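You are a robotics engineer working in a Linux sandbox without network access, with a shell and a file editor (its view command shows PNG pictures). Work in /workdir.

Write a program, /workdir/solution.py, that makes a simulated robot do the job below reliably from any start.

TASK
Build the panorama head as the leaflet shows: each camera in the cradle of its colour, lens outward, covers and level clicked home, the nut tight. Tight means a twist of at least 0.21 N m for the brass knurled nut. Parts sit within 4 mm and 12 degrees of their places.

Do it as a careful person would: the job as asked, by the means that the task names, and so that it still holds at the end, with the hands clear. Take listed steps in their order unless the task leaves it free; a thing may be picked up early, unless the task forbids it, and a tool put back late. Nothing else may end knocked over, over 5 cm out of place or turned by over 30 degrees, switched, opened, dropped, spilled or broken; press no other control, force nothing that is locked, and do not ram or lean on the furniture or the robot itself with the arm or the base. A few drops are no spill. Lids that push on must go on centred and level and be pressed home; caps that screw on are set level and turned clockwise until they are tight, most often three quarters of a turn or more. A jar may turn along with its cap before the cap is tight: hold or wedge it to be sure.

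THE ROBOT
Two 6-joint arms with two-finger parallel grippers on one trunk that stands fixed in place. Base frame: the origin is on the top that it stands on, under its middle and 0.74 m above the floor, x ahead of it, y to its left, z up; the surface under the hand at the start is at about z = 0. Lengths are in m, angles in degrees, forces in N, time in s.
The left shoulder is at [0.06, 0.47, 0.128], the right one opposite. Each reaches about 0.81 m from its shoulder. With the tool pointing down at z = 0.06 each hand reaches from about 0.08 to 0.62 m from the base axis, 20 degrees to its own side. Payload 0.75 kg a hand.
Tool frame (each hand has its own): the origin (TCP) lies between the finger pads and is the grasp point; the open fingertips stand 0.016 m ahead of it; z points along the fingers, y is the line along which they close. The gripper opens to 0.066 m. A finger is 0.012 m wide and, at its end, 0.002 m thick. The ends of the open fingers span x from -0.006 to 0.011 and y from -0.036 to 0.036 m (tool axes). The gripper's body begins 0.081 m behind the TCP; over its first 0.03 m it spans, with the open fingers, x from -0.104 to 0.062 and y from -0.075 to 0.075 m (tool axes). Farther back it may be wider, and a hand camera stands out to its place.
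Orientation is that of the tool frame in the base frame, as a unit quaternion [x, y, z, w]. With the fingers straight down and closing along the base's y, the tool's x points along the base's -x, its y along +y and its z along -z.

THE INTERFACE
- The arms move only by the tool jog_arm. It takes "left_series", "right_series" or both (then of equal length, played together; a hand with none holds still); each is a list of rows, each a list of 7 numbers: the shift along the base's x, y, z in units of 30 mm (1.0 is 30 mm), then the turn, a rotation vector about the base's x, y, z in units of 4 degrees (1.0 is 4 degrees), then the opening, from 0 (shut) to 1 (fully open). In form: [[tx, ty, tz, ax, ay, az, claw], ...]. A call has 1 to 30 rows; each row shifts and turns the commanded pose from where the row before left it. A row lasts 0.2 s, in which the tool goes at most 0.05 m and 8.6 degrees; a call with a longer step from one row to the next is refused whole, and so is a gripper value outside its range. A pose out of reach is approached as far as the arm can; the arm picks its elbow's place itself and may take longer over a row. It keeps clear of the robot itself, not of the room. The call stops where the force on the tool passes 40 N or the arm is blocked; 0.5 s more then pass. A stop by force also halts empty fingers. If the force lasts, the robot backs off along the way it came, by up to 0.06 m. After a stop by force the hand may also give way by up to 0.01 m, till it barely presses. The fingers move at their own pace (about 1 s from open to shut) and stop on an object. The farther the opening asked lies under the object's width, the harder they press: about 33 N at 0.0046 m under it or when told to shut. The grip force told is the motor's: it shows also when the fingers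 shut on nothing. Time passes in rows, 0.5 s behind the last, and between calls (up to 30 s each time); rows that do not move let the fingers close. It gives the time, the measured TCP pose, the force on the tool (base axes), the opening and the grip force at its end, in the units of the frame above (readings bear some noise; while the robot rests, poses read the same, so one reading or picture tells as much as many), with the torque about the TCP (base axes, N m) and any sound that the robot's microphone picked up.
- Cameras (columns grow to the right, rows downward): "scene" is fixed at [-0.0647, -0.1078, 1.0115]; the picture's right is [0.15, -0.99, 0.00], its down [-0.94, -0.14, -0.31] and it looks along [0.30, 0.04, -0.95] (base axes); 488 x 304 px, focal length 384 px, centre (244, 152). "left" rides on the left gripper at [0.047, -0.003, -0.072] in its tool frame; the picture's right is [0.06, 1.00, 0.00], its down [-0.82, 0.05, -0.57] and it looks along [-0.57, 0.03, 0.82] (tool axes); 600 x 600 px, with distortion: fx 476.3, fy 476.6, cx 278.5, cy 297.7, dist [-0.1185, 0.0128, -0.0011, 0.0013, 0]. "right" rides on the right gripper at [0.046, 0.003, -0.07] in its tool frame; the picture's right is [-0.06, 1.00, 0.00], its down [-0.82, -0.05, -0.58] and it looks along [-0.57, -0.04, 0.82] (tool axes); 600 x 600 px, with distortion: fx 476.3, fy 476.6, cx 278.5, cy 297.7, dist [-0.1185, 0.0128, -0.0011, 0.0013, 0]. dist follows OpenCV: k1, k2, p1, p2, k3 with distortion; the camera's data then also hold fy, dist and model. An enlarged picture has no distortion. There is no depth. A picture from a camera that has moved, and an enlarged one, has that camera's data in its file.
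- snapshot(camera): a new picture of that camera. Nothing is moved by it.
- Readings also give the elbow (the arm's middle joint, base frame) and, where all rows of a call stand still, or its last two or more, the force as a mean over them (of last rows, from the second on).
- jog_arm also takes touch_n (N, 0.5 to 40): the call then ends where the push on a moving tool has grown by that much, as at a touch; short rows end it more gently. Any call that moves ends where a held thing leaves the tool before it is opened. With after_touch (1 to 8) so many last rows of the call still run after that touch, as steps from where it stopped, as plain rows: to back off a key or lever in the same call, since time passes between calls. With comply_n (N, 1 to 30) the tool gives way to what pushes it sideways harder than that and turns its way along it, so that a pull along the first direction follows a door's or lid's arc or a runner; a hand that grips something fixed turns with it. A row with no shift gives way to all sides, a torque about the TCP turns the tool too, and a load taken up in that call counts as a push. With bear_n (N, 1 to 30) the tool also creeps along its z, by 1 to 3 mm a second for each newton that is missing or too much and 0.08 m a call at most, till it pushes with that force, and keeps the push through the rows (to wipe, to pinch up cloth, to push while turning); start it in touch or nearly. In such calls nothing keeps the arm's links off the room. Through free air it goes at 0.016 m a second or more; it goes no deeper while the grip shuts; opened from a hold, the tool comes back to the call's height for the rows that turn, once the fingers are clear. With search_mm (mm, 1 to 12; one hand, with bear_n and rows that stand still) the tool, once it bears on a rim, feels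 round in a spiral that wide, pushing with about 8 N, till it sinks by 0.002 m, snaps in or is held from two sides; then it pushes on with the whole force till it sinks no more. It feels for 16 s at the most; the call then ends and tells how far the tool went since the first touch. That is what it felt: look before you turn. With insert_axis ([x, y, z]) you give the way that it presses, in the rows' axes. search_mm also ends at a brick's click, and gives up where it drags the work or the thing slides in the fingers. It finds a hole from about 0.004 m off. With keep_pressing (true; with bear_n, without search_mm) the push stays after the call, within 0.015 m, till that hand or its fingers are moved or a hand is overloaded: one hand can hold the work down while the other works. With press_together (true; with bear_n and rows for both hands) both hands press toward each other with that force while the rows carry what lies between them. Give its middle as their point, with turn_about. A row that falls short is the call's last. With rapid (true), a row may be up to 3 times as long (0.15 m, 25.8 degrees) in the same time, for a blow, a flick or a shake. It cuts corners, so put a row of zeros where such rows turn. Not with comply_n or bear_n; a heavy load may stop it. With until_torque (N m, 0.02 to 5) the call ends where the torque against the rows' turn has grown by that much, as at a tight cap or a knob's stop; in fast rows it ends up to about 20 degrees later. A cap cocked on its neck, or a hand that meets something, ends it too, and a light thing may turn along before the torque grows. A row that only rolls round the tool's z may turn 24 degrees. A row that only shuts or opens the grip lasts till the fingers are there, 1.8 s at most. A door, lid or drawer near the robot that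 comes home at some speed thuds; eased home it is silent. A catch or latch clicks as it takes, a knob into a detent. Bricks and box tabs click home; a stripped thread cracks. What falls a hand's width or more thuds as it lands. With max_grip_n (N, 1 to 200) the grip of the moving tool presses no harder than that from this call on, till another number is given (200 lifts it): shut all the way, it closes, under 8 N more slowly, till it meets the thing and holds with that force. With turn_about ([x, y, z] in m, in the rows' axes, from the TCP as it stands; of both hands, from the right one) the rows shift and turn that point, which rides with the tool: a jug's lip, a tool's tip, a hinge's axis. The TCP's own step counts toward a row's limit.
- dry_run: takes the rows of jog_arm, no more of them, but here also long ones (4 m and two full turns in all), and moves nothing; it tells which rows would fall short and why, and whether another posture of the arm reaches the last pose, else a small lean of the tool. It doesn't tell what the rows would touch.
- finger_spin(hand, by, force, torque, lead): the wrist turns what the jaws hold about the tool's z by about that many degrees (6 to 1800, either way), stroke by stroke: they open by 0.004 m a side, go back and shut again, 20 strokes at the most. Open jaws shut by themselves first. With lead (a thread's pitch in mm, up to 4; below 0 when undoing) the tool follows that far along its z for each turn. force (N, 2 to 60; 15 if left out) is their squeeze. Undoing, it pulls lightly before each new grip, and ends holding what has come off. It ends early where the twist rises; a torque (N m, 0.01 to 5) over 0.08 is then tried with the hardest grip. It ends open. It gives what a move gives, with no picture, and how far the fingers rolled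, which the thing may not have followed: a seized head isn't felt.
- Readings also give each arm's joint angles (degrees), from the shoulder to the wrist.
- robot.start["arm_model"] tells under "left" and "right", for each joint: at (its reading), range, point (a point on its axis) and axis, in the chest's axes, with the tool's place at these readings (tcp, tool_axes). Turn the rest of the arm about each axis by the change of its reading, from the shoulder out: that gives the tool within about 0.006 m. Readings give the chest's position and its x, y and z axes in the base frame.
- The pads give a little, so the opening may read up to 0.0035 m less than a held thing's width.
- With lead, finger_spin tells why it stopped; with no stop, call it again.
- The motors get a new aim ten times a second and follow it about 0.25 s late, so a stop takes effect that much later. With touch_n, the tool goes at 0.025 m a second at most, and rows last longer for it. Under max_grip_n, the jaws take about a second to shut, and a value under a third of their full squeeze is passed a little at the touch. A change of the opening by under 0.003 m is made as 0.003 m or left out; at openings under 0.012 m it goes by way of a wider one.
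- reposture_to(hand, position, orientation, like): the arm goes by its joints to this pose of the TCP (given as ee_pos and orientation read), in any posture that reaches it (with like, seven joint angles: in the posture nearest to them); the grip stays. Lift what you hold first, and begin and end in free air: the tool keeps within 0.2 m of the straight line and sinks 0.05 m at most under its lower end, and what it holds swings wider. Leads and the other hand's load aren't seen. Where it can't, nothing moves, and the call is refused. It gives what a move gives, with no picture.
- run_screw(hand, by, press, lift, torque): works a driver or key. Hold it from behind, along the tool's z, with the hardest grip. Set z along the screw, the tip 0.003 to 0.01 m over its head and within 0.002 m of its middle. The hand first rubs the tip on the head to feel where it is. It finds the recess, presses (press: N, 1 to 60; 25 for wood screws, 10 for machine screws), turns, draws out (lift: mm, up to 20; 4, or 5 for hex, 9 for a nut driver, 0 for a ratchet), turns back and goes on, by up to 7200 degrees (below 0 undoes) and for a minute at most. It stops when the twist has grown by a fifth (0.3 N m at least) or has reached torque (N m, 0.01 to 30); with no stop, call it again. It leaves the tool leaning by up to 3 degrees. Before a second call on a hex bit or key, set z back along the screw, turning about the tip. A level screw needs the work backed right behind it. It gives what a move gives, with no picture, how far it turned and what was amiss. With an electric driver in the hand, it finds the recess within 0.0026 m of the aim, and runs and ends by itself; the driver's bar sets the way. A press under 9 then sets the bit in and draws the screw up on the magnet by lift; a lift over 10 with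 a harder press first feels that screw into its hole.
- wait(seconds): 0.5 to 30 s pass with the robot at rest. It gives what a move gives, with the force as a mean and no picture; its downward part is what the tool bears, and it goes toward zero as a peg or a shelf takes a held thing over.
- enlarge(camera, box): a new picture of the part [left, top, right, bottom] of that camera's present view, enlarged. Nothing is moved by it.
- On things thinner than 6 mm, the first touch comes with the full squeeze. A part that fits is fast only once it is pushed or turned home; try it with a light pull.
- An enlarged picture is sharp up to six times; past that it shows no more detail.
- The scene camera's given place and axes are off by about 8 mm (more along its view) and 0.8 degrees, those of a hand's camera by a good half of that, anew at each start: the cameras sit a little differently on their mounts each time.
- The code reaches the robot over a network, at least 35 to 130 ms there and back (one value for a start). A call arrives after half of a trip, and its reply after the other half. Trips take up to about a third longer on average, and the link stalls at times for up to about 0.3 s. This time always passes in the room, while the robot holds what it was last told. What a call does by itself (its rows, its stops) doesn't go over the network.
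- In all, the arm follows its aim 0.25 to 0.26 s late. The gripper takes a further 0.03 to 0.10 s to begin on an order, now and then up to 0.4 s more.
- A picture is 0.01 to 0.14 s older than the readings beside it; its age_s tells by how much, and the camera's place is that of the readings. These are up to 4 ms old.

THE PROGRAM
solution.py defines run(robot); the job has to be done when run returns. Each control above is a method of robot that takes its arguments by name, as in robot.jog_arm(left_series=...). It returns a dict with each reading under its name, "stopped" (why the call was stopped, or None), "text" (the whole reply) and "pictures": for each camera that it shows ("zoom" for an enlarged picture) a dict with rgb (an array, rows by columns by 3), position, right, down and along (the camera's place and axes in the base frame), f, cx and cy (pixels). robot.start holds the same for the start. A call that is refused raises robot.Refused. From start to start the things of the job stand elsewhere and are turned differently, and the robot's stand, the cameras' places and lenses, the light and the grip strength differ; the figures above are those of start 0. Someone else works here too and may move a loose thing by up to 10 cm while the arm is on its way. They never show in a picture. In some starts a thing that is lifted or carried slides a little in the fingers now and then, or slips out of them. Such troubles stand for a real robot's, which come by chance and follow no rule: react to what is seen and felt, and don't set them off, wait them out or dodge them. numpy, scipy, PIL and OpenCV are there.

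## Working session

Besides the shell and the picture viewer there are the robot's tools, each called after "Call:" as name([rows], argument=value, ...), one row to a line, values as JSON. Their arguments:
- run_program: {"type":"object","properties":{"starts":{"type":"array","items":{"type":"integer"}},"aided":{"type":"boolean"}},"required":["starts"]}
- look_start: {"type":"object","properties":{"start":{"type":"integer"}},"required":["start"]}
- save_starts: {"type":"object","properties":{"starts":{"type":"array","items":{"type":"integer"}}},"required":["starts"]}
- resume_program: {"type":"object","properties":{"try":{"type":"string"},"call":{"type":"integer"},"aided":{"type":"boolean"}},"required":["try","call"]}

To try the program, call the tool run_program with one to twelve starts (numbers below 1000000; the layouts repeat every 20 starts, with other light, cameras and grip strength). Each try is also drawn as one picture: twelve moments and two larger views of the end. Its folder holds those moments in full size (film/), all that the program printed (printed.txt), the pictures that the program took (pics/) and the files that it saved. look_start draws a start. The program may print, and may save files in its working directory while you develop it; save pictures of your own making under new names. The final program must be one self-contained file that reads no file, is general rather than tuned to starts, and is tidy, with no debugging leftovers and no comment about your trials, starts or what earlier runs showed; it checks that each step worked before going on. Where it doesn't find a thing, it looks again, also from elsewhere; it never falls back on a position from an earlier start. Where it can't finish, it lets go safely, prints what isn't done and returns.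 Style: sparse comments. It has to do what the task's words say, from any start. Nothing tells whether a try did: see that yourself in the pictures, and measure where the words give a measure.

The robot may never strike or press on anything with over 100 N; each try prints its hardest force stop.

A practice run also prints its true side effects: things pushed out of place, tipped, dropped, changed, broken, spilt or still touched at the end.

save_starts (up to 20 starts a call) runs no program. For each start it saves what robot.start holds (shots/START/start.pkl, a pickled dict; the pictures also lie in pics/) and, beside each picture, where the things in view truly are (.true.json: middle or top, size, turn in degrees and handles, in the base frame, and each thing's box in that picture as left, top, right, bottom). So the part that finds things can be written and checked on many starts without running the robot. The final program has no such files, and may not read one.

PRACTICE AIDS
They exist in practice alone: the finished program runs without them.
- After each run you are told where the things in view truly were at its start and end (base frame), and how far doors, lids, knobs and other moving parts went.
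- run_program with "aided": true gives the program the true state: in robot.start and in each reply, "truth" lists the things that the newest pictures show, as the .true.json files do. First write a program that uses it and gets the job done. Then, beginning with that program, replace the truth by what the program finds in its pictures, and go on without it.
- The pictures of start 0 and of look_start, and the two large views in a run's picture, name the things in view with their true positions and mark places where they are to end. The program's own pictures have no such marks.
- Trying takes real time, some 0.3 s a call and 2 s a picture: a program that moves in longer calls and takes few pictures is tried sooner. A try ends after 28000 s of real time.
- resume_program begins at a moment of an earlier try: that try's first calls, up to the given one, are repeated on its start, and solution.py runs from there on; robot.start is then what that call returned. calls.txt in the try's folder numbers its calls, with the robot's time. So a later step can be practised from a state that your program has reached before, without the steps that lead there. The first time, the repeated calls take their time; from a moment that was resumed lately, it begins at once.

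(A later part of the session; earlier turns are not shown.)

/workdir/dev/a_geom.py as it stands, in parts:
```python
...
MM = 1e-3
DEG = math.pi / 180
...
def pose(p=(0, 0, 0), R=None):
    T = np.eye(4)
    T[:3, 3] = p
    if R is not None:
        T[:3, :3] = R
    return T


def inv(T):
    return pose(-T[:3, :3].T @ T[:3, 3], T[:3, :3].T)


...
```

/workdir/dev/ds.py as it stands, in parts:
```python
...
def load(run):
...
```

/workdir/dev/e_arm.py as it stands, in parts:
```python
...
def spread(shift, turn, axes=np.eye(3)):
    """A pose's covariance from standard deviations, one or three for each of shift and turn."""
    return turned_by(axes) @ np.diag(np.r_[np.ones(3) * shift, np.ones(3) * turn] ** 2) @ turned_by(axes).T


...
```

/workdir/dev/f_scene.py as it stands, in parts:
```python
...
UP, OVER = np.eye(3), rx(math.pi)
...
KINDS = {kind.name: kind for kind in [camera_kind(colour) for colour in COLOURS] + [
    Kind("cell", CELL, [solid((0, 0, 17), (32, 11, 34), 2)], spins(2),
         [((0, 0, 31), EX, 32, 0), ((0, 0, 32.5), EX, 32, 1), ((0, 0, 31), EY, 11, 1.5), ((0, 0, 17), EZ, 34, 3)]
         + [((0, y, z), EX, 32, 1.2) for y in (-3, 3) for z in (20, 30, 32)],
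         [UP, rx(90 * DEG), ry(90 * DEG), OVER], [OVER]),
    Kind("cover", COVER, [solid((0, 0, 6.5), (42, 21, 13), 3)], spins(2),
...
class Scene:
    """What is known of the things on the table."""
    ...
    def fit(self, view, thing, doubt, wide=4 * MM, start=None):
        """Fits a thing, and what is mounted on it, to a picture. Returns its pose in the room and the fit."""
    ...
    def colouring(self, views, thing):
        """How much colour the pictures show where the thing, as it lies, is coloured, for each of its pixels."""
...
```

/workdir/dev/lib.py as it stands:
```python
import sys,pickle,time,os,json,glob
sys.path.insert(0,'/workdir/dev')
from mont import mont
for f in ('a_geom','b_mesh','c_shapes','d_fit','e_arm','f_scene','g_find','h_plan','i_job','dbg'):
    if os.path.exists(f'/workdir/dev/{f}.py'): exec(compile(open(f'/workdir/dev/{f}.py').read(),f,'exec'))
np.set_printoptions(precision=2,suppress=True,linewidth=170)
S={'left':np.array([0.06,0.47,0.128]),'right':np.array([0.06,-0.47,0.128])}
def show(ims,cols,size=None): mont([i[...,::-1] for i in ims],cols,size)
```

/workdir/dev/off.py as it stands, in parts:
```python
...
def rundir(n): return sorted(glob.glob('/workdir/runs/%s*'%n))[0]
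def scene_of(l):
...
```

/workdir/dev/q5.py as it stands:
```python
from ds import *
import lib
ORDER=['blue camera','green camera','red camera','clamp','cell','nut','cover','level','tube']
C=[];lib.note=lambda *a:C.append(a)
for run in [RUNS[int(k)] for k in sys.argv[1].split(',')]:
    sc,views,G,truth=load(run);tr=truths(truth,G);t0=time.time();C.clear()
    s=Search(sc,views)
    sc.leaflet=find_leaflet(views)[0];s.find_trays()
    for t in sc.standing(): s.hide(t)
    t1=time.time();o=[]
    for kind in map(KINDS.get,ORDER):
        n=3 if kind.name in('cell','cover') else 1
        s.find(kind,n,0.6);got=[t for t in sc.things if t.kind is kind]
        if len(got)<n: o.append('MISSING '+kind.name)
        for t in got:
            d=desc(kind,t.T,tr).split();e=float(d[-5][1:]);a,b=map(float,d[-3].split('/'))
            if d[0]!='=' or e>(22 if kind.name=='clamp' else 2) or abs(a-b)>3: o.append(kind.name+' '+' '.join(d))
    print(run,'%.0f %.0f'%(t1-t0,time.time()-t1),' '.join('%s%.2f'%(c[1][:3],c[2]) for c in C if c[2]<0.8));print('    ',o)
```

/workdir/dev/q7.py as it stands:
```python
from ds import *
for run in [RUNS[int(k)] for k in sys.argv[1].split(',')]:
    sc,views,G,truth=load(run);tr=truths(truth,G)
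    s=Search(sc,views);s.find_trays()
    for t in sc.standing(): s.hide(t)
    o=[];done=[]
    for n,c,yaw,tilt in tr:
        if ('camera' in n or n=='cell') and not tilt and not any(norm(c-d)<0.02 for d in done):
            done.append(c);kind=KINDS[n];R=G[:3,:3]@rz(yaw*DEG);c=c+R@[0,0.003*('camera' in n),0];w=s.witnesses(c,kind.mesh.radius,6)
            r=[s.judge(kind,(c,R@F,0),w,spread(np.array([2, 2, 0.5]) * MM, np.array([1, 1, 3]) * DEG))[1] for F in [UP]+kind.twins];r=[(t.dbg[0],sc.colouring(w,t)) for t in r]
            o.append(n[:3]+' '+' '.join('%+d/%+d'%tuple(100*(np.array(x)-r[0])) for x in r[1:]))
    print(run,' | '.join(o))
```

```bash
cd /workdir/dev && sed -i "s|' '.join('%+d/%+d'%tuple(100\*(np.array(x)-r\[0\])) for x in r\[1:\])|'%+d/%+.1f'%tuple(100*(np.array(r[-1])-r[0]))|" q7.py && (python q7.py 0,1,2,3,4 > /tmp/a.txt 2>&1 & python q7.py 5,6,7,8,9 > /tmp/b.txt 2>&1; wait; cat /tmp/a.txt /tmp/b.txt); cat > q8.py <<'E'
from off import *
for run in ('014','015','016'):
    L=pickle.load(open(rundir(run)+'/log.pkl','rb'))['log']
    for i,l in enumerate(L):
        if 'scene' in l and l['kind'] in KINDS and KINDS[l['kind']].twins and l['what'] in('inspect','in hand'):
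            sc,v,t=scene_of(l)
            if t is None: continue
            T=l['T'];r=[]
            for F in [UP]+t.kind.twins:
                c=pose(t.kind.mesh.centre);t.local=T@c@pose(R=F)@inv(c);t.local,fit=sc.fit(v,t,spread(1*MM,1.5*DEG),2*MM);r.append((fit.found,sc.colouring([v],t)))
            print(run,i,l['what'],l['kind'],'%.2f'%r[0][0],' '.join('%+d/%+.1f'%tuple(100*(np.array(x)-r[0])) for x in r[1:]))
E
python q8.py
```

```text
021_start0 cel -23/-3.2 | blu -4/-3.8 | gre -19/-5.5 | cel -4/-0.9 | red -2/-3.1
022_start1 cel +0/-0.2 | blu -20/-1.3 | gre -17/-2.3 | cel +0/-0.8 | red +2/-2.0
022_start3 cel -10/-3.0 | blu -13/-1.4 | cel -1/-1.9 | gre -2/-1.3 | cel -17/-3.3 | red -12/-3.8
022_start5 cel -28/-5.3 | blu -22/-1.7 | cel -12/-3.6 | gre +3/+0.4 | cel +0/-0.0 | red -10/-2.8
022_start8 cel -9/-2.0 | blu +3/-2.6 | cel -20/-3.4 | gre +2/+0.4 | cel -18/-1.7 | red +3/-2.4
022_start13 cel -4/-0.1 | blu -16/-1.4 | cel -5/-0.6 | gre +0/-2.8 | cel +3/+0.3 | red -8/-1.1
022_start14 cel -9/-1.9 | blu -11/-0.9 | cel -5/-1.3 | gre -7/-1.3 | cel -3/+0.4 | red +0/-1.0
022_start17 cel -5/-2.3 | blu -13/-2.2 | cel +9/+0.1 | gre -14/-1.2 | cel -4/-1.2 | red -2/-0.5
022_start18 cel -9/-3.1 | cel -5/-1.2 | gre -22/-3.6 | cel -4/-0.8 | red -8/-3.6
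022_start19 cel -6/-1.2 | blu -11/-0.9 | cel -7/-1.1 | gre -16/-3.3 | cel +4/-0.5 | red -4/-1.3
014 0 inspect tube 0.88 +1/-0.0
014 1 inspect tube 0.92 +0/+0.0
014 2 in hand tube 0.94 +1/-0.0
014 4 in hand tube 0.91 -4/+0.1
014 7 inspect level 0.96 -3/-19.0
014 8 inspect level 0.92 -6/-19.2
014 9 in hand level 0.85 -12/-19.1
014 11 in hand level 0.87 -11/-19.8
014 14 inspect blue camera 0.83 -28/-7.6 -17/-10.1 -33/-0.6
014 15 inspect blue camera 0.81 -40/-6.3 -24/-8.1 -25/-2.8
014 16 in hand blue camera 0.80 -33/-8.1 -22/-9.4 -32/-2.9
014 18 in hand blue camera 0.72 -28/-9.4 -15/-9.5 -28/-4.0
014 21 inspect green camera 0.75 -6/-12.4 -11/-9.9 -1/-2.3
014 22 inspect green camera 0.66 -4/-12.0 -8/-9.6 +1/-2.6
014 23 in hand green camera 0.77 -16/-18.1 -18/-12.7 -8/-6.5
014 25 in hand green camera 0.68 -8/-13.8 -11/-9.3 -1/-5.7
014 28 inspect red camera 0.68 -1/-14.2 -15/-9.1 +1/-3.3
014 29 inspect red camera 0.82 -16/-13.4 -22/-8.2 -8/-4.4
014 30 in hand red camera 0.79 -17/-15.6 -21/-10.8 -6/-5.1
014 32 in hand red camera 0.75 -12/-16.2 -17/-11.6 -10/-4.6
014 35 inspect cell 0.94 -40/-5.3
014 36 inspect cell 0.98 -40/-7.7
014 37 in hand cell 0.93 -42/-8.7
014 40 in hand cell 0.94 -39/-8.7
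014 44 inspect cell 0.98 -41/-10.0
014 45 inspect cell 0.99 -42/-12.2
014 46 in hand cell 0.96 -43/-14.3
014 49 in hand cell 0.99 -45/-14.0
014 53 inspect cell 0.99 -40/-6.2
014 54 inspect cell 0.97 -39/-8.9
014 55 in hand cell 0.96 -42/-8.3
014 58 in hand cell 0.99 -42/-9.6
015 0 inspect tube 0.90 +0/+0.0
015 1 inspect tube 0.91 +0/-0.0
015 2 in hand tube 0.93 +2/-0.0
015 4 in hand tube 0.92 +1/+0.0
015 7 inspect level 0.95 -3/-19.2
015 8 inspect level 0.92 -6/-19.0
015 9 in hand level 0.76 +6/-8.2
015 11 in hand level 0.90 -3/-19.4
015 14 inspect blue camera 0.86 -36/-7.3 -20/-10.2 -33/-0.7
015 15 inspect blue camera 0.82 -36/-6.0 -23/-8.1 -29/-2.4
015 16 in hand blue camera 0.87 -42/-7.8 -28/-9.4 -37/-2.7
015 18 in hand blue camera 0.72 -32/-8.6 -19/-9.5 -26/-3.6
015 21 inspect green camera 0.74 -5/-12.6 -10/-10.1 +3/-2.5
015 22 inspect green camera 0.70 -9/-12.1 -10/-9.7 -8/-2.8
015 23 in hand green camera 0.72 -10/-18.3 -12/-13.0 -5/-6.4
015 25 in hand green camera 0.67 -6/-14.0 -14/-9.5 -4/-5.8
015 28 inspect red camera 0.68 -2/-14.1 -15/-9.0 +5/-3.2
015 29 inspect red camera 0.77 -13/-13.5 -19/-8.1 -6/-4.3
015 30 in hand red camera 0.78 -15/-15.6 -23/-10.7 -7/-5.1
015 32 in hand red camera 0.77 -16/-16.4 -21/-11.6 -9/-4.7
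015 35 inspect cell 0.95 -39/-5.1
015 36 inspect cell 0.99 -40/-7.8
015 37 in hand cell 0.94 -42/-8.7
015 40 in hand cell 0.93 -42/-8.7
015 44 inspect cell 1.00 -42/-10.3
015 45 inspect cell 1.00 -43/-12.7
016 7 inspect nut 0.89 -61/+23.0
016 8 inspect nut 0.90 -66/+20.6
016 9 in hand nut 0.87 -64/+21.0
```

```bash
cd /workdir
grep -E "PLAN|entered|seated|borne|after|grip|SETB" runs/015_start2/printed.txt runs/016_start2/printed.txt -h | cut -c1-150 | grep -v "^ *[0-9]* grip" | awk 'NR<14 || NR>40' | head -60
```

```text
  33 PLAN the spacer tube right 0.6 False 7.5
  54 entered 88.2mm [ 1.5 -0.9 88.2 -0.6 -0.5 -2.2] [0.4 0.8 1.9] | true-est [-0.2  0.8 -0.1] tilt 1 z [0.102, 0.16]
  58 seated -2.1mm [ 0.1  0.9 -2.1  0.4  0.  -1.7] [2.3 3.5 9.6] | true-est [-1.1  0.5  2.2] tilt 0 z [0.014, 0.072]
  59 borne 6 -2.3mm [ 0.2  1.3 -2.3  0.7 -0.1 -1.7] [ 3.3  5.2 15.3] [] | true-est [-1.1  0.3  2.5] tilt 0 z [0.014, 0.072]
  63 after #6 tube found 0.99/77 [-0.1  0.6 -0.3  0.1 -0.4  0.1] | true-est [-0.9  1.2  0.2] tilt 0 z [0.014, 0.072]
  63 PLAN the level right 24.4mm False 0.0mm
  96 entered 5.4mm [-0.2 -1.6  5.4  0.3  0.   0.1] [-2.7 -3.   1.8] | true-est [ 0.3  0.9 -0.2] tilt 0 z [0.019, 0.041]
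  97 seated 1.4mm [ 0.3  0.3  1.4  0.2 -0.4 -0. ] [-4.9 -8.6  4.9] | true-est [-0.1  1.  -0.3] tilt 0 z [0.015, 0.037]
  98 borne 10 0.2mm [-0.1 -0.   0.2  0.1 -0.5  0.1] [ 1.4  2.3 11.2] ['heard: snap'] | true-est [ 0.2  0.3 -0.1] tilt 0 z [0.014, 0.036]
 102 after #13 level found 0.97/160 [ 0.1 -0.1  0.4  0.1 -0.1  0. ] | true-est [0.1 0.2 0.1] tilt 0 z [0.014, 0.036]
 102 PLAN the blue camera left 6.6mm False 0.0mm
 133 entered 8.9mm [ 0.1 -0.1  8.9  0.2  0.   0.2] [-0.5 -0.4  1. ] | true-est [0.1 0.7 0.1] tilt 0 z [0.023, 0.067]
 134 seated 0.0mm [-0.3  0.2  0.   0.2  0.   0.2] [ 1.  -2.1 10.3] | true-est [0.5 0.3 0. ] tilt 0 z [0.014, 0.058]
```

```bash
cd /workdir && wc -l dev/*.py && cat dev/build.sh
```

```text
     3 dev/_a.py
   143 dev/a_geom.py
    18 dev/an1.py
    12 dev/an2.py
    68 dev/b_mesh.py
    23 dev/c1.py
    79 dev/c_shapes.py
   226 dev/d_fit.py
    10 dev/dbg.py
    29 dev/ds.py
    11 dev/e1.py
    42 dev/e2.py
   310 dev/e_arm.py
   248 dev/f_scene.py
   353 dev/g_find.py
    46 dev/h1.py
    10 dev/h2.py
    11 dev/h3.py
   159 dev/h_plan.py
   316 dev/i_job.py
    19 dev/k1.py
     7 dev/k2.py
    18 dev/k3.py
    18 dev/kin0.py
     8 dev/lib.py
     9 dev/m1.py
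    13 dev/m2.py
    10 dev/m3.py
    11 dev/mont.py
    23 dev/off.py
    67 dev/p1.py
    19 dev/p2.py
    11 dev/p3.py
    16 dev/p4.py
    27 dev/p5.py
    29 dev/p6.py
    13 dev/q1.py
    13 dev/q2.py
    12 dev/q3.py
    17 dev/q4.py
    18 dev/q5.py
    13 dev/q6.py
    12 dev/q7.py
    11 dev/q8.py
     7 dev/see.py
    34 dev/shapefit.py
    13 dev/t1.py
    17 dev/t10.py
    25 dev/t2.py
    37 dev/t3.py
    17 dev/t4.py
    23 dev/t5.py
    16 dev/t6.py
    31 dev/t7.py
    32 dev/t8.py
    32 dev/t9.py
     3 dev/v1.py
     7 dev/v2.py
    62 dev/x_common.py
    31 dev/xlib.py
    41 dev/xlib2.py
  2959 total
#!/bin/sh
# build.sh [extra files]: concatenates the modules (+ experiment) into solution.py
cd /workdir/dev; cat [a-k]_*.py "$@" > ../solution.py; python -c "import ast;ast.parse(open('/workdir/solution.py').read())" && wc -l ../solution.py
```

```bash
cd /workdir/dev && cat a_geom.py b_mesh.py c_shapes.py
```

```text
"""Builds the panorama head with two arms, guided by the hand cameras."""
import functools
import itertools
import math
from dataclasses import dataclass

import cv2
import numpy as np

MM = 1e-3
DEG = math.pi / 180
EX, EY, EZ = np.eye(3)


# ---------------------------------------------------------------- geometry

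def unit(v):
    v = np.asarray(v, float)
    return v / (np.linalg.norm(v, axis=-1, keepdims=True) + 1e-15)


def norm(v):
    return float(np.linalg.norm(v))


def rot(v):
    return cv2.Rodrigues(np.asarray(v, float))[0]


def rotvec(R):
    w = np.array([R[2, 1] - R[1, 2], R[0, 2] - R[2, 0], R[1, 0] - R[0, 1]]) / 2
    s, c = norm(w), (np.trace(R[:3, :3]) - 1) / 2
    if s < 1e-6:
        return w if c > 0 else cv2.Rodrigues(np.array(R[:3, :3]))[0].ravel()
    return w * math.atan2(s, c) / s


def rx(a):
    c, s = math.cos(a), math.sin(a)
    return np.array([[1, 0, 0], [0, c, -s], [0, s, c]])


def ry(a):
    c, s = math.cos(a), math.sin(a)
    return np.array([[c, 0, s], [0, 1, 0], [-s, 0, c]])


def rz(a):
    c, s = math.cos(a), math.sin(a)
    return np.array([[c, -s, 0], [s, c, 0], [0, 0, 1]])


def pose(p=(0, 0, 0), R=None):
    T = np.eye(4)
    T[:3, 3] = p
    if R is not None:
        T[:3, :3] = R
    return T


def inv(T):
    return pose(-T[:3, :3].T @ T[:3, 3], T[:3, :3].T)


def apply(T, points):
    return np.asarray(points) @ T[:3, :3].T + T[:3, 3]


def shifted(T, d):
    return pose(T[:3, 3] + d, T[:3, :3])


def nudged(T, step):
    """T shifted by step[:3] and turned about its own origin by step[3:], in base axes."""
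    return pose(T[:3, 3] + step[:3], rot(step[3:]) @ T[:3, :3])


def gap(A, B):
    """The step that nudges A to B."""
    return np.r_[B[:3, 3] - A[:3, 3], rotvec(B[:3, :3] @ A[:3, :3].T)]


def tilt_of(T):
    return math.acos(min(1.0, max(-1.0, T[2, 2])))


def wrap(a):
    return (a + math.pi) % (2 * math.pi) - math.pi


def from_quat(q):
    x, y, z, w = unit(q)
    return rot(unit([x, y, z]) * 2 * math.atan2(norm([x, y, z]), w))


def to_quat(R):
    v = rotvec(R)
    return [*map(float, unit(v) * math.sin(norm(v) / 2)), math.cos(norm(v) / 2)]


def pointing(heading, lean=0.0):
    """Tool axes for fingers that point down and lean toward heading; the camera is behind."""
    return rz(heading) @ ry(math.pi - lean)


# -------------------------------------------------------------- kinematics

UPPER_ARM = np.array([0.0596, 0.0, 0.3])
FOREARM = 0.3
HAND = 0.1998
JOINT_LOW = np.array([-150, -80, 27, -120, 18, -163]) * DEG
JOINT_HIGH = np.array([150, 64, 160, 120, 116, 163]) * DEG


def forward(shoulder, q):
    """Tool pose, joint points and joint axes."""
    R0 = rz(q[0])
    R1 = R0 @ ry(q[1])
    R2 = R1 @ ry(q[2])
    R3 = R2 @ rz(q[3])
    R4 = R3 @ ry(q[4])
    elbow = shoulder + R1 @ UPPER_ARM
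    wrist = elbow + R2[:, 2] * FOREARM
    points = np.array([shoulder, shoulder, elbow, wrist, wrist, wrist])
    axes = np.array([EZ, R0[:, 1], R0[:, 1], R2[:, 2], R3[:, 1], R4[:, 2]])
    return pose(wrist + R4[:, 2] * HAND, R4 @ rz(q[5])), points, axes


def inverse(shoulder, T):
    """Joint angles, elbow up and wrist bent down, for one pose or a stack; nan when too far."""
    w = T[..., :3, 3] - T[..., :3, 2] * HAND - shoulder
    upper, bend = norm(UPPER_ARM), math.atan2(UPPER_ARM[0], UPPER_ARM[2])
    c = ((w * w).sum(-1) - upper ** 2 - FOREARM ** 2) / (2 * upper * FOREARM)
    knee = np.arccos(np.where(np.abs(c) <= 1, c, np.nan))
    q0 = np.arctan2(w[..., 1], w[..., 0])
    q1 = (np.arctan2(np.hypot(w[..., 0], w[..., 1]), w[..., 2]) - bend
          - np.arctan2(FOREARM * np.sin(knee), upper + FOREARM * c))
    q2 = knee + bend
    s0, c0, s1, c1 = np.sin(q0), np.cos(q0), np.sin(q1 + q2), np.cos(q1 + q2)
    forearm = np.array([[c0 * c1, s0 * c1, -s1], [-s0, c0, 0 * c0], [c0 * s1, s0 * s1, c1]])
    M = np.einsum("ij...,...jk->ik...", forearm, T[..., :3, :3])
    return np.stack([q0, q1, q2, np.arctan2(M[1, 2], M[0, 2]), np.arctan2(np.hypot(M[0, 2], M[1, 2]), M[2, 2]),
                     np.arctan2(M[2, 1], -M[2, 0])], -1)


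# ------------------------------------------------------------------ meshes

PAINTS = ("red", "green", "blue", "yellow", "orange", "brass", "knurl", "lime", "black", "white", "steel",
          "bore", "finger", "tray", "ground")
PAINT = {name: i for i, name in enumerate(PAINTS)}


def oblong(length, width, radius, z, steps=3):
    """A ring of points: a rectangle with rounded corners, in mm."""
    a = (np.arange(4)[:, None] + np.linspace(0, 1, steps + 1)) * math.pi / 2
    x = np.array([1, -1, -1, 1])[:, None] * (length / 2 - radius) + radius * np.cos(a)
    y = np.array([1, 1, -1, -1])[:, None] * (width / 2 - radius) + radius * np.sin(a)
    return np.c_[x.ravel(), y.ravel(), np.full(x.size, z)]


def circle(diameter, z, count=32, phase=0.0):
    a = phase + np.arange(count) * 2 * math.pi / count
    radius = diameter / 2 * (1 + (1 - math.cos(math.pi / count)) * 2 / 3 * (count > 8))
    return np.c_[radius * np.cos(a), radius * np.sin(a), np.full(count, z)]


def hexagon(across_flats, z):
    return circle(across_flats / math.cos(30 * DEG), z, 6)


def loft(rings, paint, at=None, hollow=False):
    """Skins rings that run up the outside and on over the top; paint may be one per band."""
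    rings = np.array(rings, float) * MM
    count, n = rings.shape[:2]
    paints = [paint] * count if isinstance(paint, str) else list(paint)
    verts, tris, labels = list(rings.reshape(-1, 3)), [], []
    for i in range(count if hollow else count - 1):
        for j in range(n):
            a, b = i * n + j, i * n + (j + 1) % n
            c, d = (i + 1) % count * n + (j + 1) % n, (i + 1) % count * n + j
            tris += [(a, b, c), (a, c, d)]
            labels += [PAINT[paints[i]]] * 2
    if not hollow:
        verts += [rings[0].mean(0), rings[-1].mean(0)]
        for j in range(n):
            top = (count - 1) * n
            tris += [(count * n, (j + 1) % n, j), (count * n + 1, top + j, top + (j + 1) % n)]
            labels += [PAINT[paints[0]], PAINT[paints[-1]]]
    verts = np.array(verts)
    return verts if at is None else apply(at, verts), np.array(tris), np.array(labels)


class Mesh:
    """Closed solids with the edges that can show in a picture."""

    def __init__(self, *solids):
        starts = np.cumsum([0] + [len(s[0]) for s in solids])
        self.verts = np.vstack([s[0] for s in solids])
        self.tris = np.vstack([s[1] + k for s, k in zip(solids, starts)])
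        self.labels = np.concatenate([s[2] for s in solids])
        a, b, c = (self.verts[self.tris[:, k]] for k in range(3))
        self.normals = unit(np.cross(b - a, c - a))
        self.levels = (self.normals * a).sum(1)
        owner = {(t[k], t[(k + 1) % 3]): i for i, t in enumerate(self.tris.tolist()) for k in range(3)}
        edges = np.array([(u, v, i, owner[v, u]) for (u, v), i in owner.items() if u < v])
        bend = (self.normals[edges[:, 2]] * self.normals[edges[:, 3]]).sum(1)
        painted = self.labels[edges[:, 2]] != self.labels[edges[:, 3]]
        keep = (bend < 0.9999) | painted
        self.edges, self.painted, self.sharp = edges[keep], painted[keep], bend[keep] < 0.5
        self.centre = (self.verts.min(0) + self.verts.max(0)) / 2 * EZ
        self.radius = float(np.linalg.norm(self.verts - self.centre, axis=1).max())


# ------------------------------------------------------------------ shapes

DECK = 14 * MM
POST_TOP = 104.5 * MM
TRAY_FLOOR = 4 * MM
COLOURS = ("blue", "green", "red")
CRADLES = {colour: pose(R=rz((240 - k * 120) * DEG)) @ pose([0, -52 * MM, DECK]) for k, colour in enumerate(COLOURS)}
SOCKET = pose(rz(-30 * DEG) @ [66 * MM, 0, DECK])
HOLDERS = [pose([58 * MM, y * MM, TRAY_FLOOR]) for y in (-76, 4, 84)]


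def block(length, width, radius, *levels):
    """Rings of a rounded block; each level is a height and how far the outline is drawn in there."""
    return [oblong(length - 2 * inset, width - 2 * inset, max(radius - inset, 0.3), z) for z, inset in levels]


def turned(*levels, count=32):
    return [circle(diameter, z, count) for z, diameter in levels]


def head_mesh():
    solids = [loft(turned((2.3, 174), (14, 174), count=72), "steel"),
              loft([hexagon(13, 14), hexagon(13, 85.8), hexagon(8, 89)], "steel", pose(R=rz(30 * DEG))),
              loft(turned((89, 7.8), (103, 7.8), (104.5, 5), count=16), "steel")]
    for colour, at in CRADLES.items():
        rings = block(67, 35, 3.2, (0, 0), (12.3, 0), (12.9, 0.6)) + block(59.6, 27.6, 1.4, (12.9, -1.45), (11.45, 0), (0, 0))
        solids.append(loft(rings, colour, at, hollow=True))
    bore = [circle(d, z, 24, 7.5 * DEG) for d, z in ((25.2, 7), (23.2, 6), (23.2, 0))]
    solids.append(loft([oblong(31, 31, 6, 0, 5), oblong(31, 31, 6, 6.4, 5), oblong(29.8, 29.8, 5.4, 7, 5)] + bore,
                       "black", SOCKET, hollow=True))
    return Mesh(*solids)


def camera_mesh(colour):
    rings = (block(58, 26, 4, (0, 1.4), (1.4, 0), (43.3, 0), (44, 0.7))
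             + block(33.4, 12.4, 1.2, (44, -1.2), (42.8, 0), (19, 0)))
    return Mesh(loft(rings, [colour] * 5 + ["bore"] * 2),
                loft(turned((0, 22.9), (5, 22.9), (6, 20.8), count=24), "black", pose([0, -0.013, 0.029], rx(90 * DEG))),
                loft([oblong(46, 28, 0.1, z, 1) for z in (0, 0.15)], "black", pose([0, 0.013, 0.026], rx(-90 * DEG))))


def clamp_mesh():
    a = np.arange(24) * 15 * DEG
    radius = 6.8 / np.cos((a - 30 * DEG) % (60 * DEG) - 30 * DEG)
    bore = [np.c_[radius * np.cos(a), radius * np.sin(a), np.full(24, z)] for z in (18, 0)]
    hub = loft(turned((0, 30), (18, 30), count=24) + bore, ["orange", "orange", "bore", "orange"], hollow=True)
    arm = block(54, 21.9, 4.8, (0, 0), (5.4, 0), (5.9, 0.5))
    return Mesh(hub, *[loft(arm, "orange", pose(R=rz((30 + k * 120) * DEG)) @ pose([36 * MM, 0, 0])) for k in range(3)])


def tray_mesh(holders):
    frame = block(48.6, 27.8, 2.5, (0, 0), (10, 0)) + block(36, 14.2, 1.5, (10, 0), (0.2, 0))
    return Mesh(loft(block(207, 267, 9, (0, 0), (9, 0), (9, 3.5), (4, 3.5)), "tray"),
                *[loft(frame, "white", at) for at in holders])


def finger_mesh():
    """The finger on the tool's +y side, with the grip shut."""
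    def ring(z, left, right, inner, outer):
        return [(right, inner, z), (right, outer, z), (left, outer, z), (left, inner, z)]
    return [ring(-66, -27, 25, 6, 27), ring(-44.4, -23.5, 21.5, 5.5, 27), ring(15.8, -1.6, 8.8, 0, 1.8)]


HEAD = head_mesh()
CELL = Mesh(loft(block(32, 11, 2, (0, 0.8), (0.8, 0), (24, 0), (31, 0), (33.5, 0), (34, 0.5)),
                 ["yellow", "yellow", "black", "yellow", "yellow", "yellow"]))
COVER = Mesh(loft(block(42, 21, 3, (0, 0), (11.8, 0), (13, 1.2)), "black"))
TUBE = Mesh(loft(turned((0, 26), (1, 27.9), (57, 27.9), (58, 26), (58, 16.2), (0, 16.2)),
                 ["steel"] * 4 + ["bore", "steel"], hollow=True))
LEVEL = Mesh(loft(turned((0, 19), (1.5, 22), (20.9, 22), (22, 19.8), (22, 16.8)), ["white"] * 4 + ["lime"]))
NUT = Mesh(loft(turned((0, 20), (4, 20), (4, 28), (5, 30), (14.8, 30), (16, 27.6), (16, 8.6), (0, 8.6)),
                ["knurl"] * 5 + ["brass", "bore", "brass"], hollow=True))
CLAMP = clamp_mesh()
CAMERAS = {colour: camera_mesh(colour) for colour in COLOURS}
TRAYS = {"camera tray": tray_mesh(HOLDERS), "parts tray": tray_mesh([])}
FINGERS = {1: Mesh(loft(finger_mesh(), "finger")),
           -1: Mesh(loft(np.array(finger_mesh())[:, ::-1] * [1, -1, 1], "finger"))}
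```

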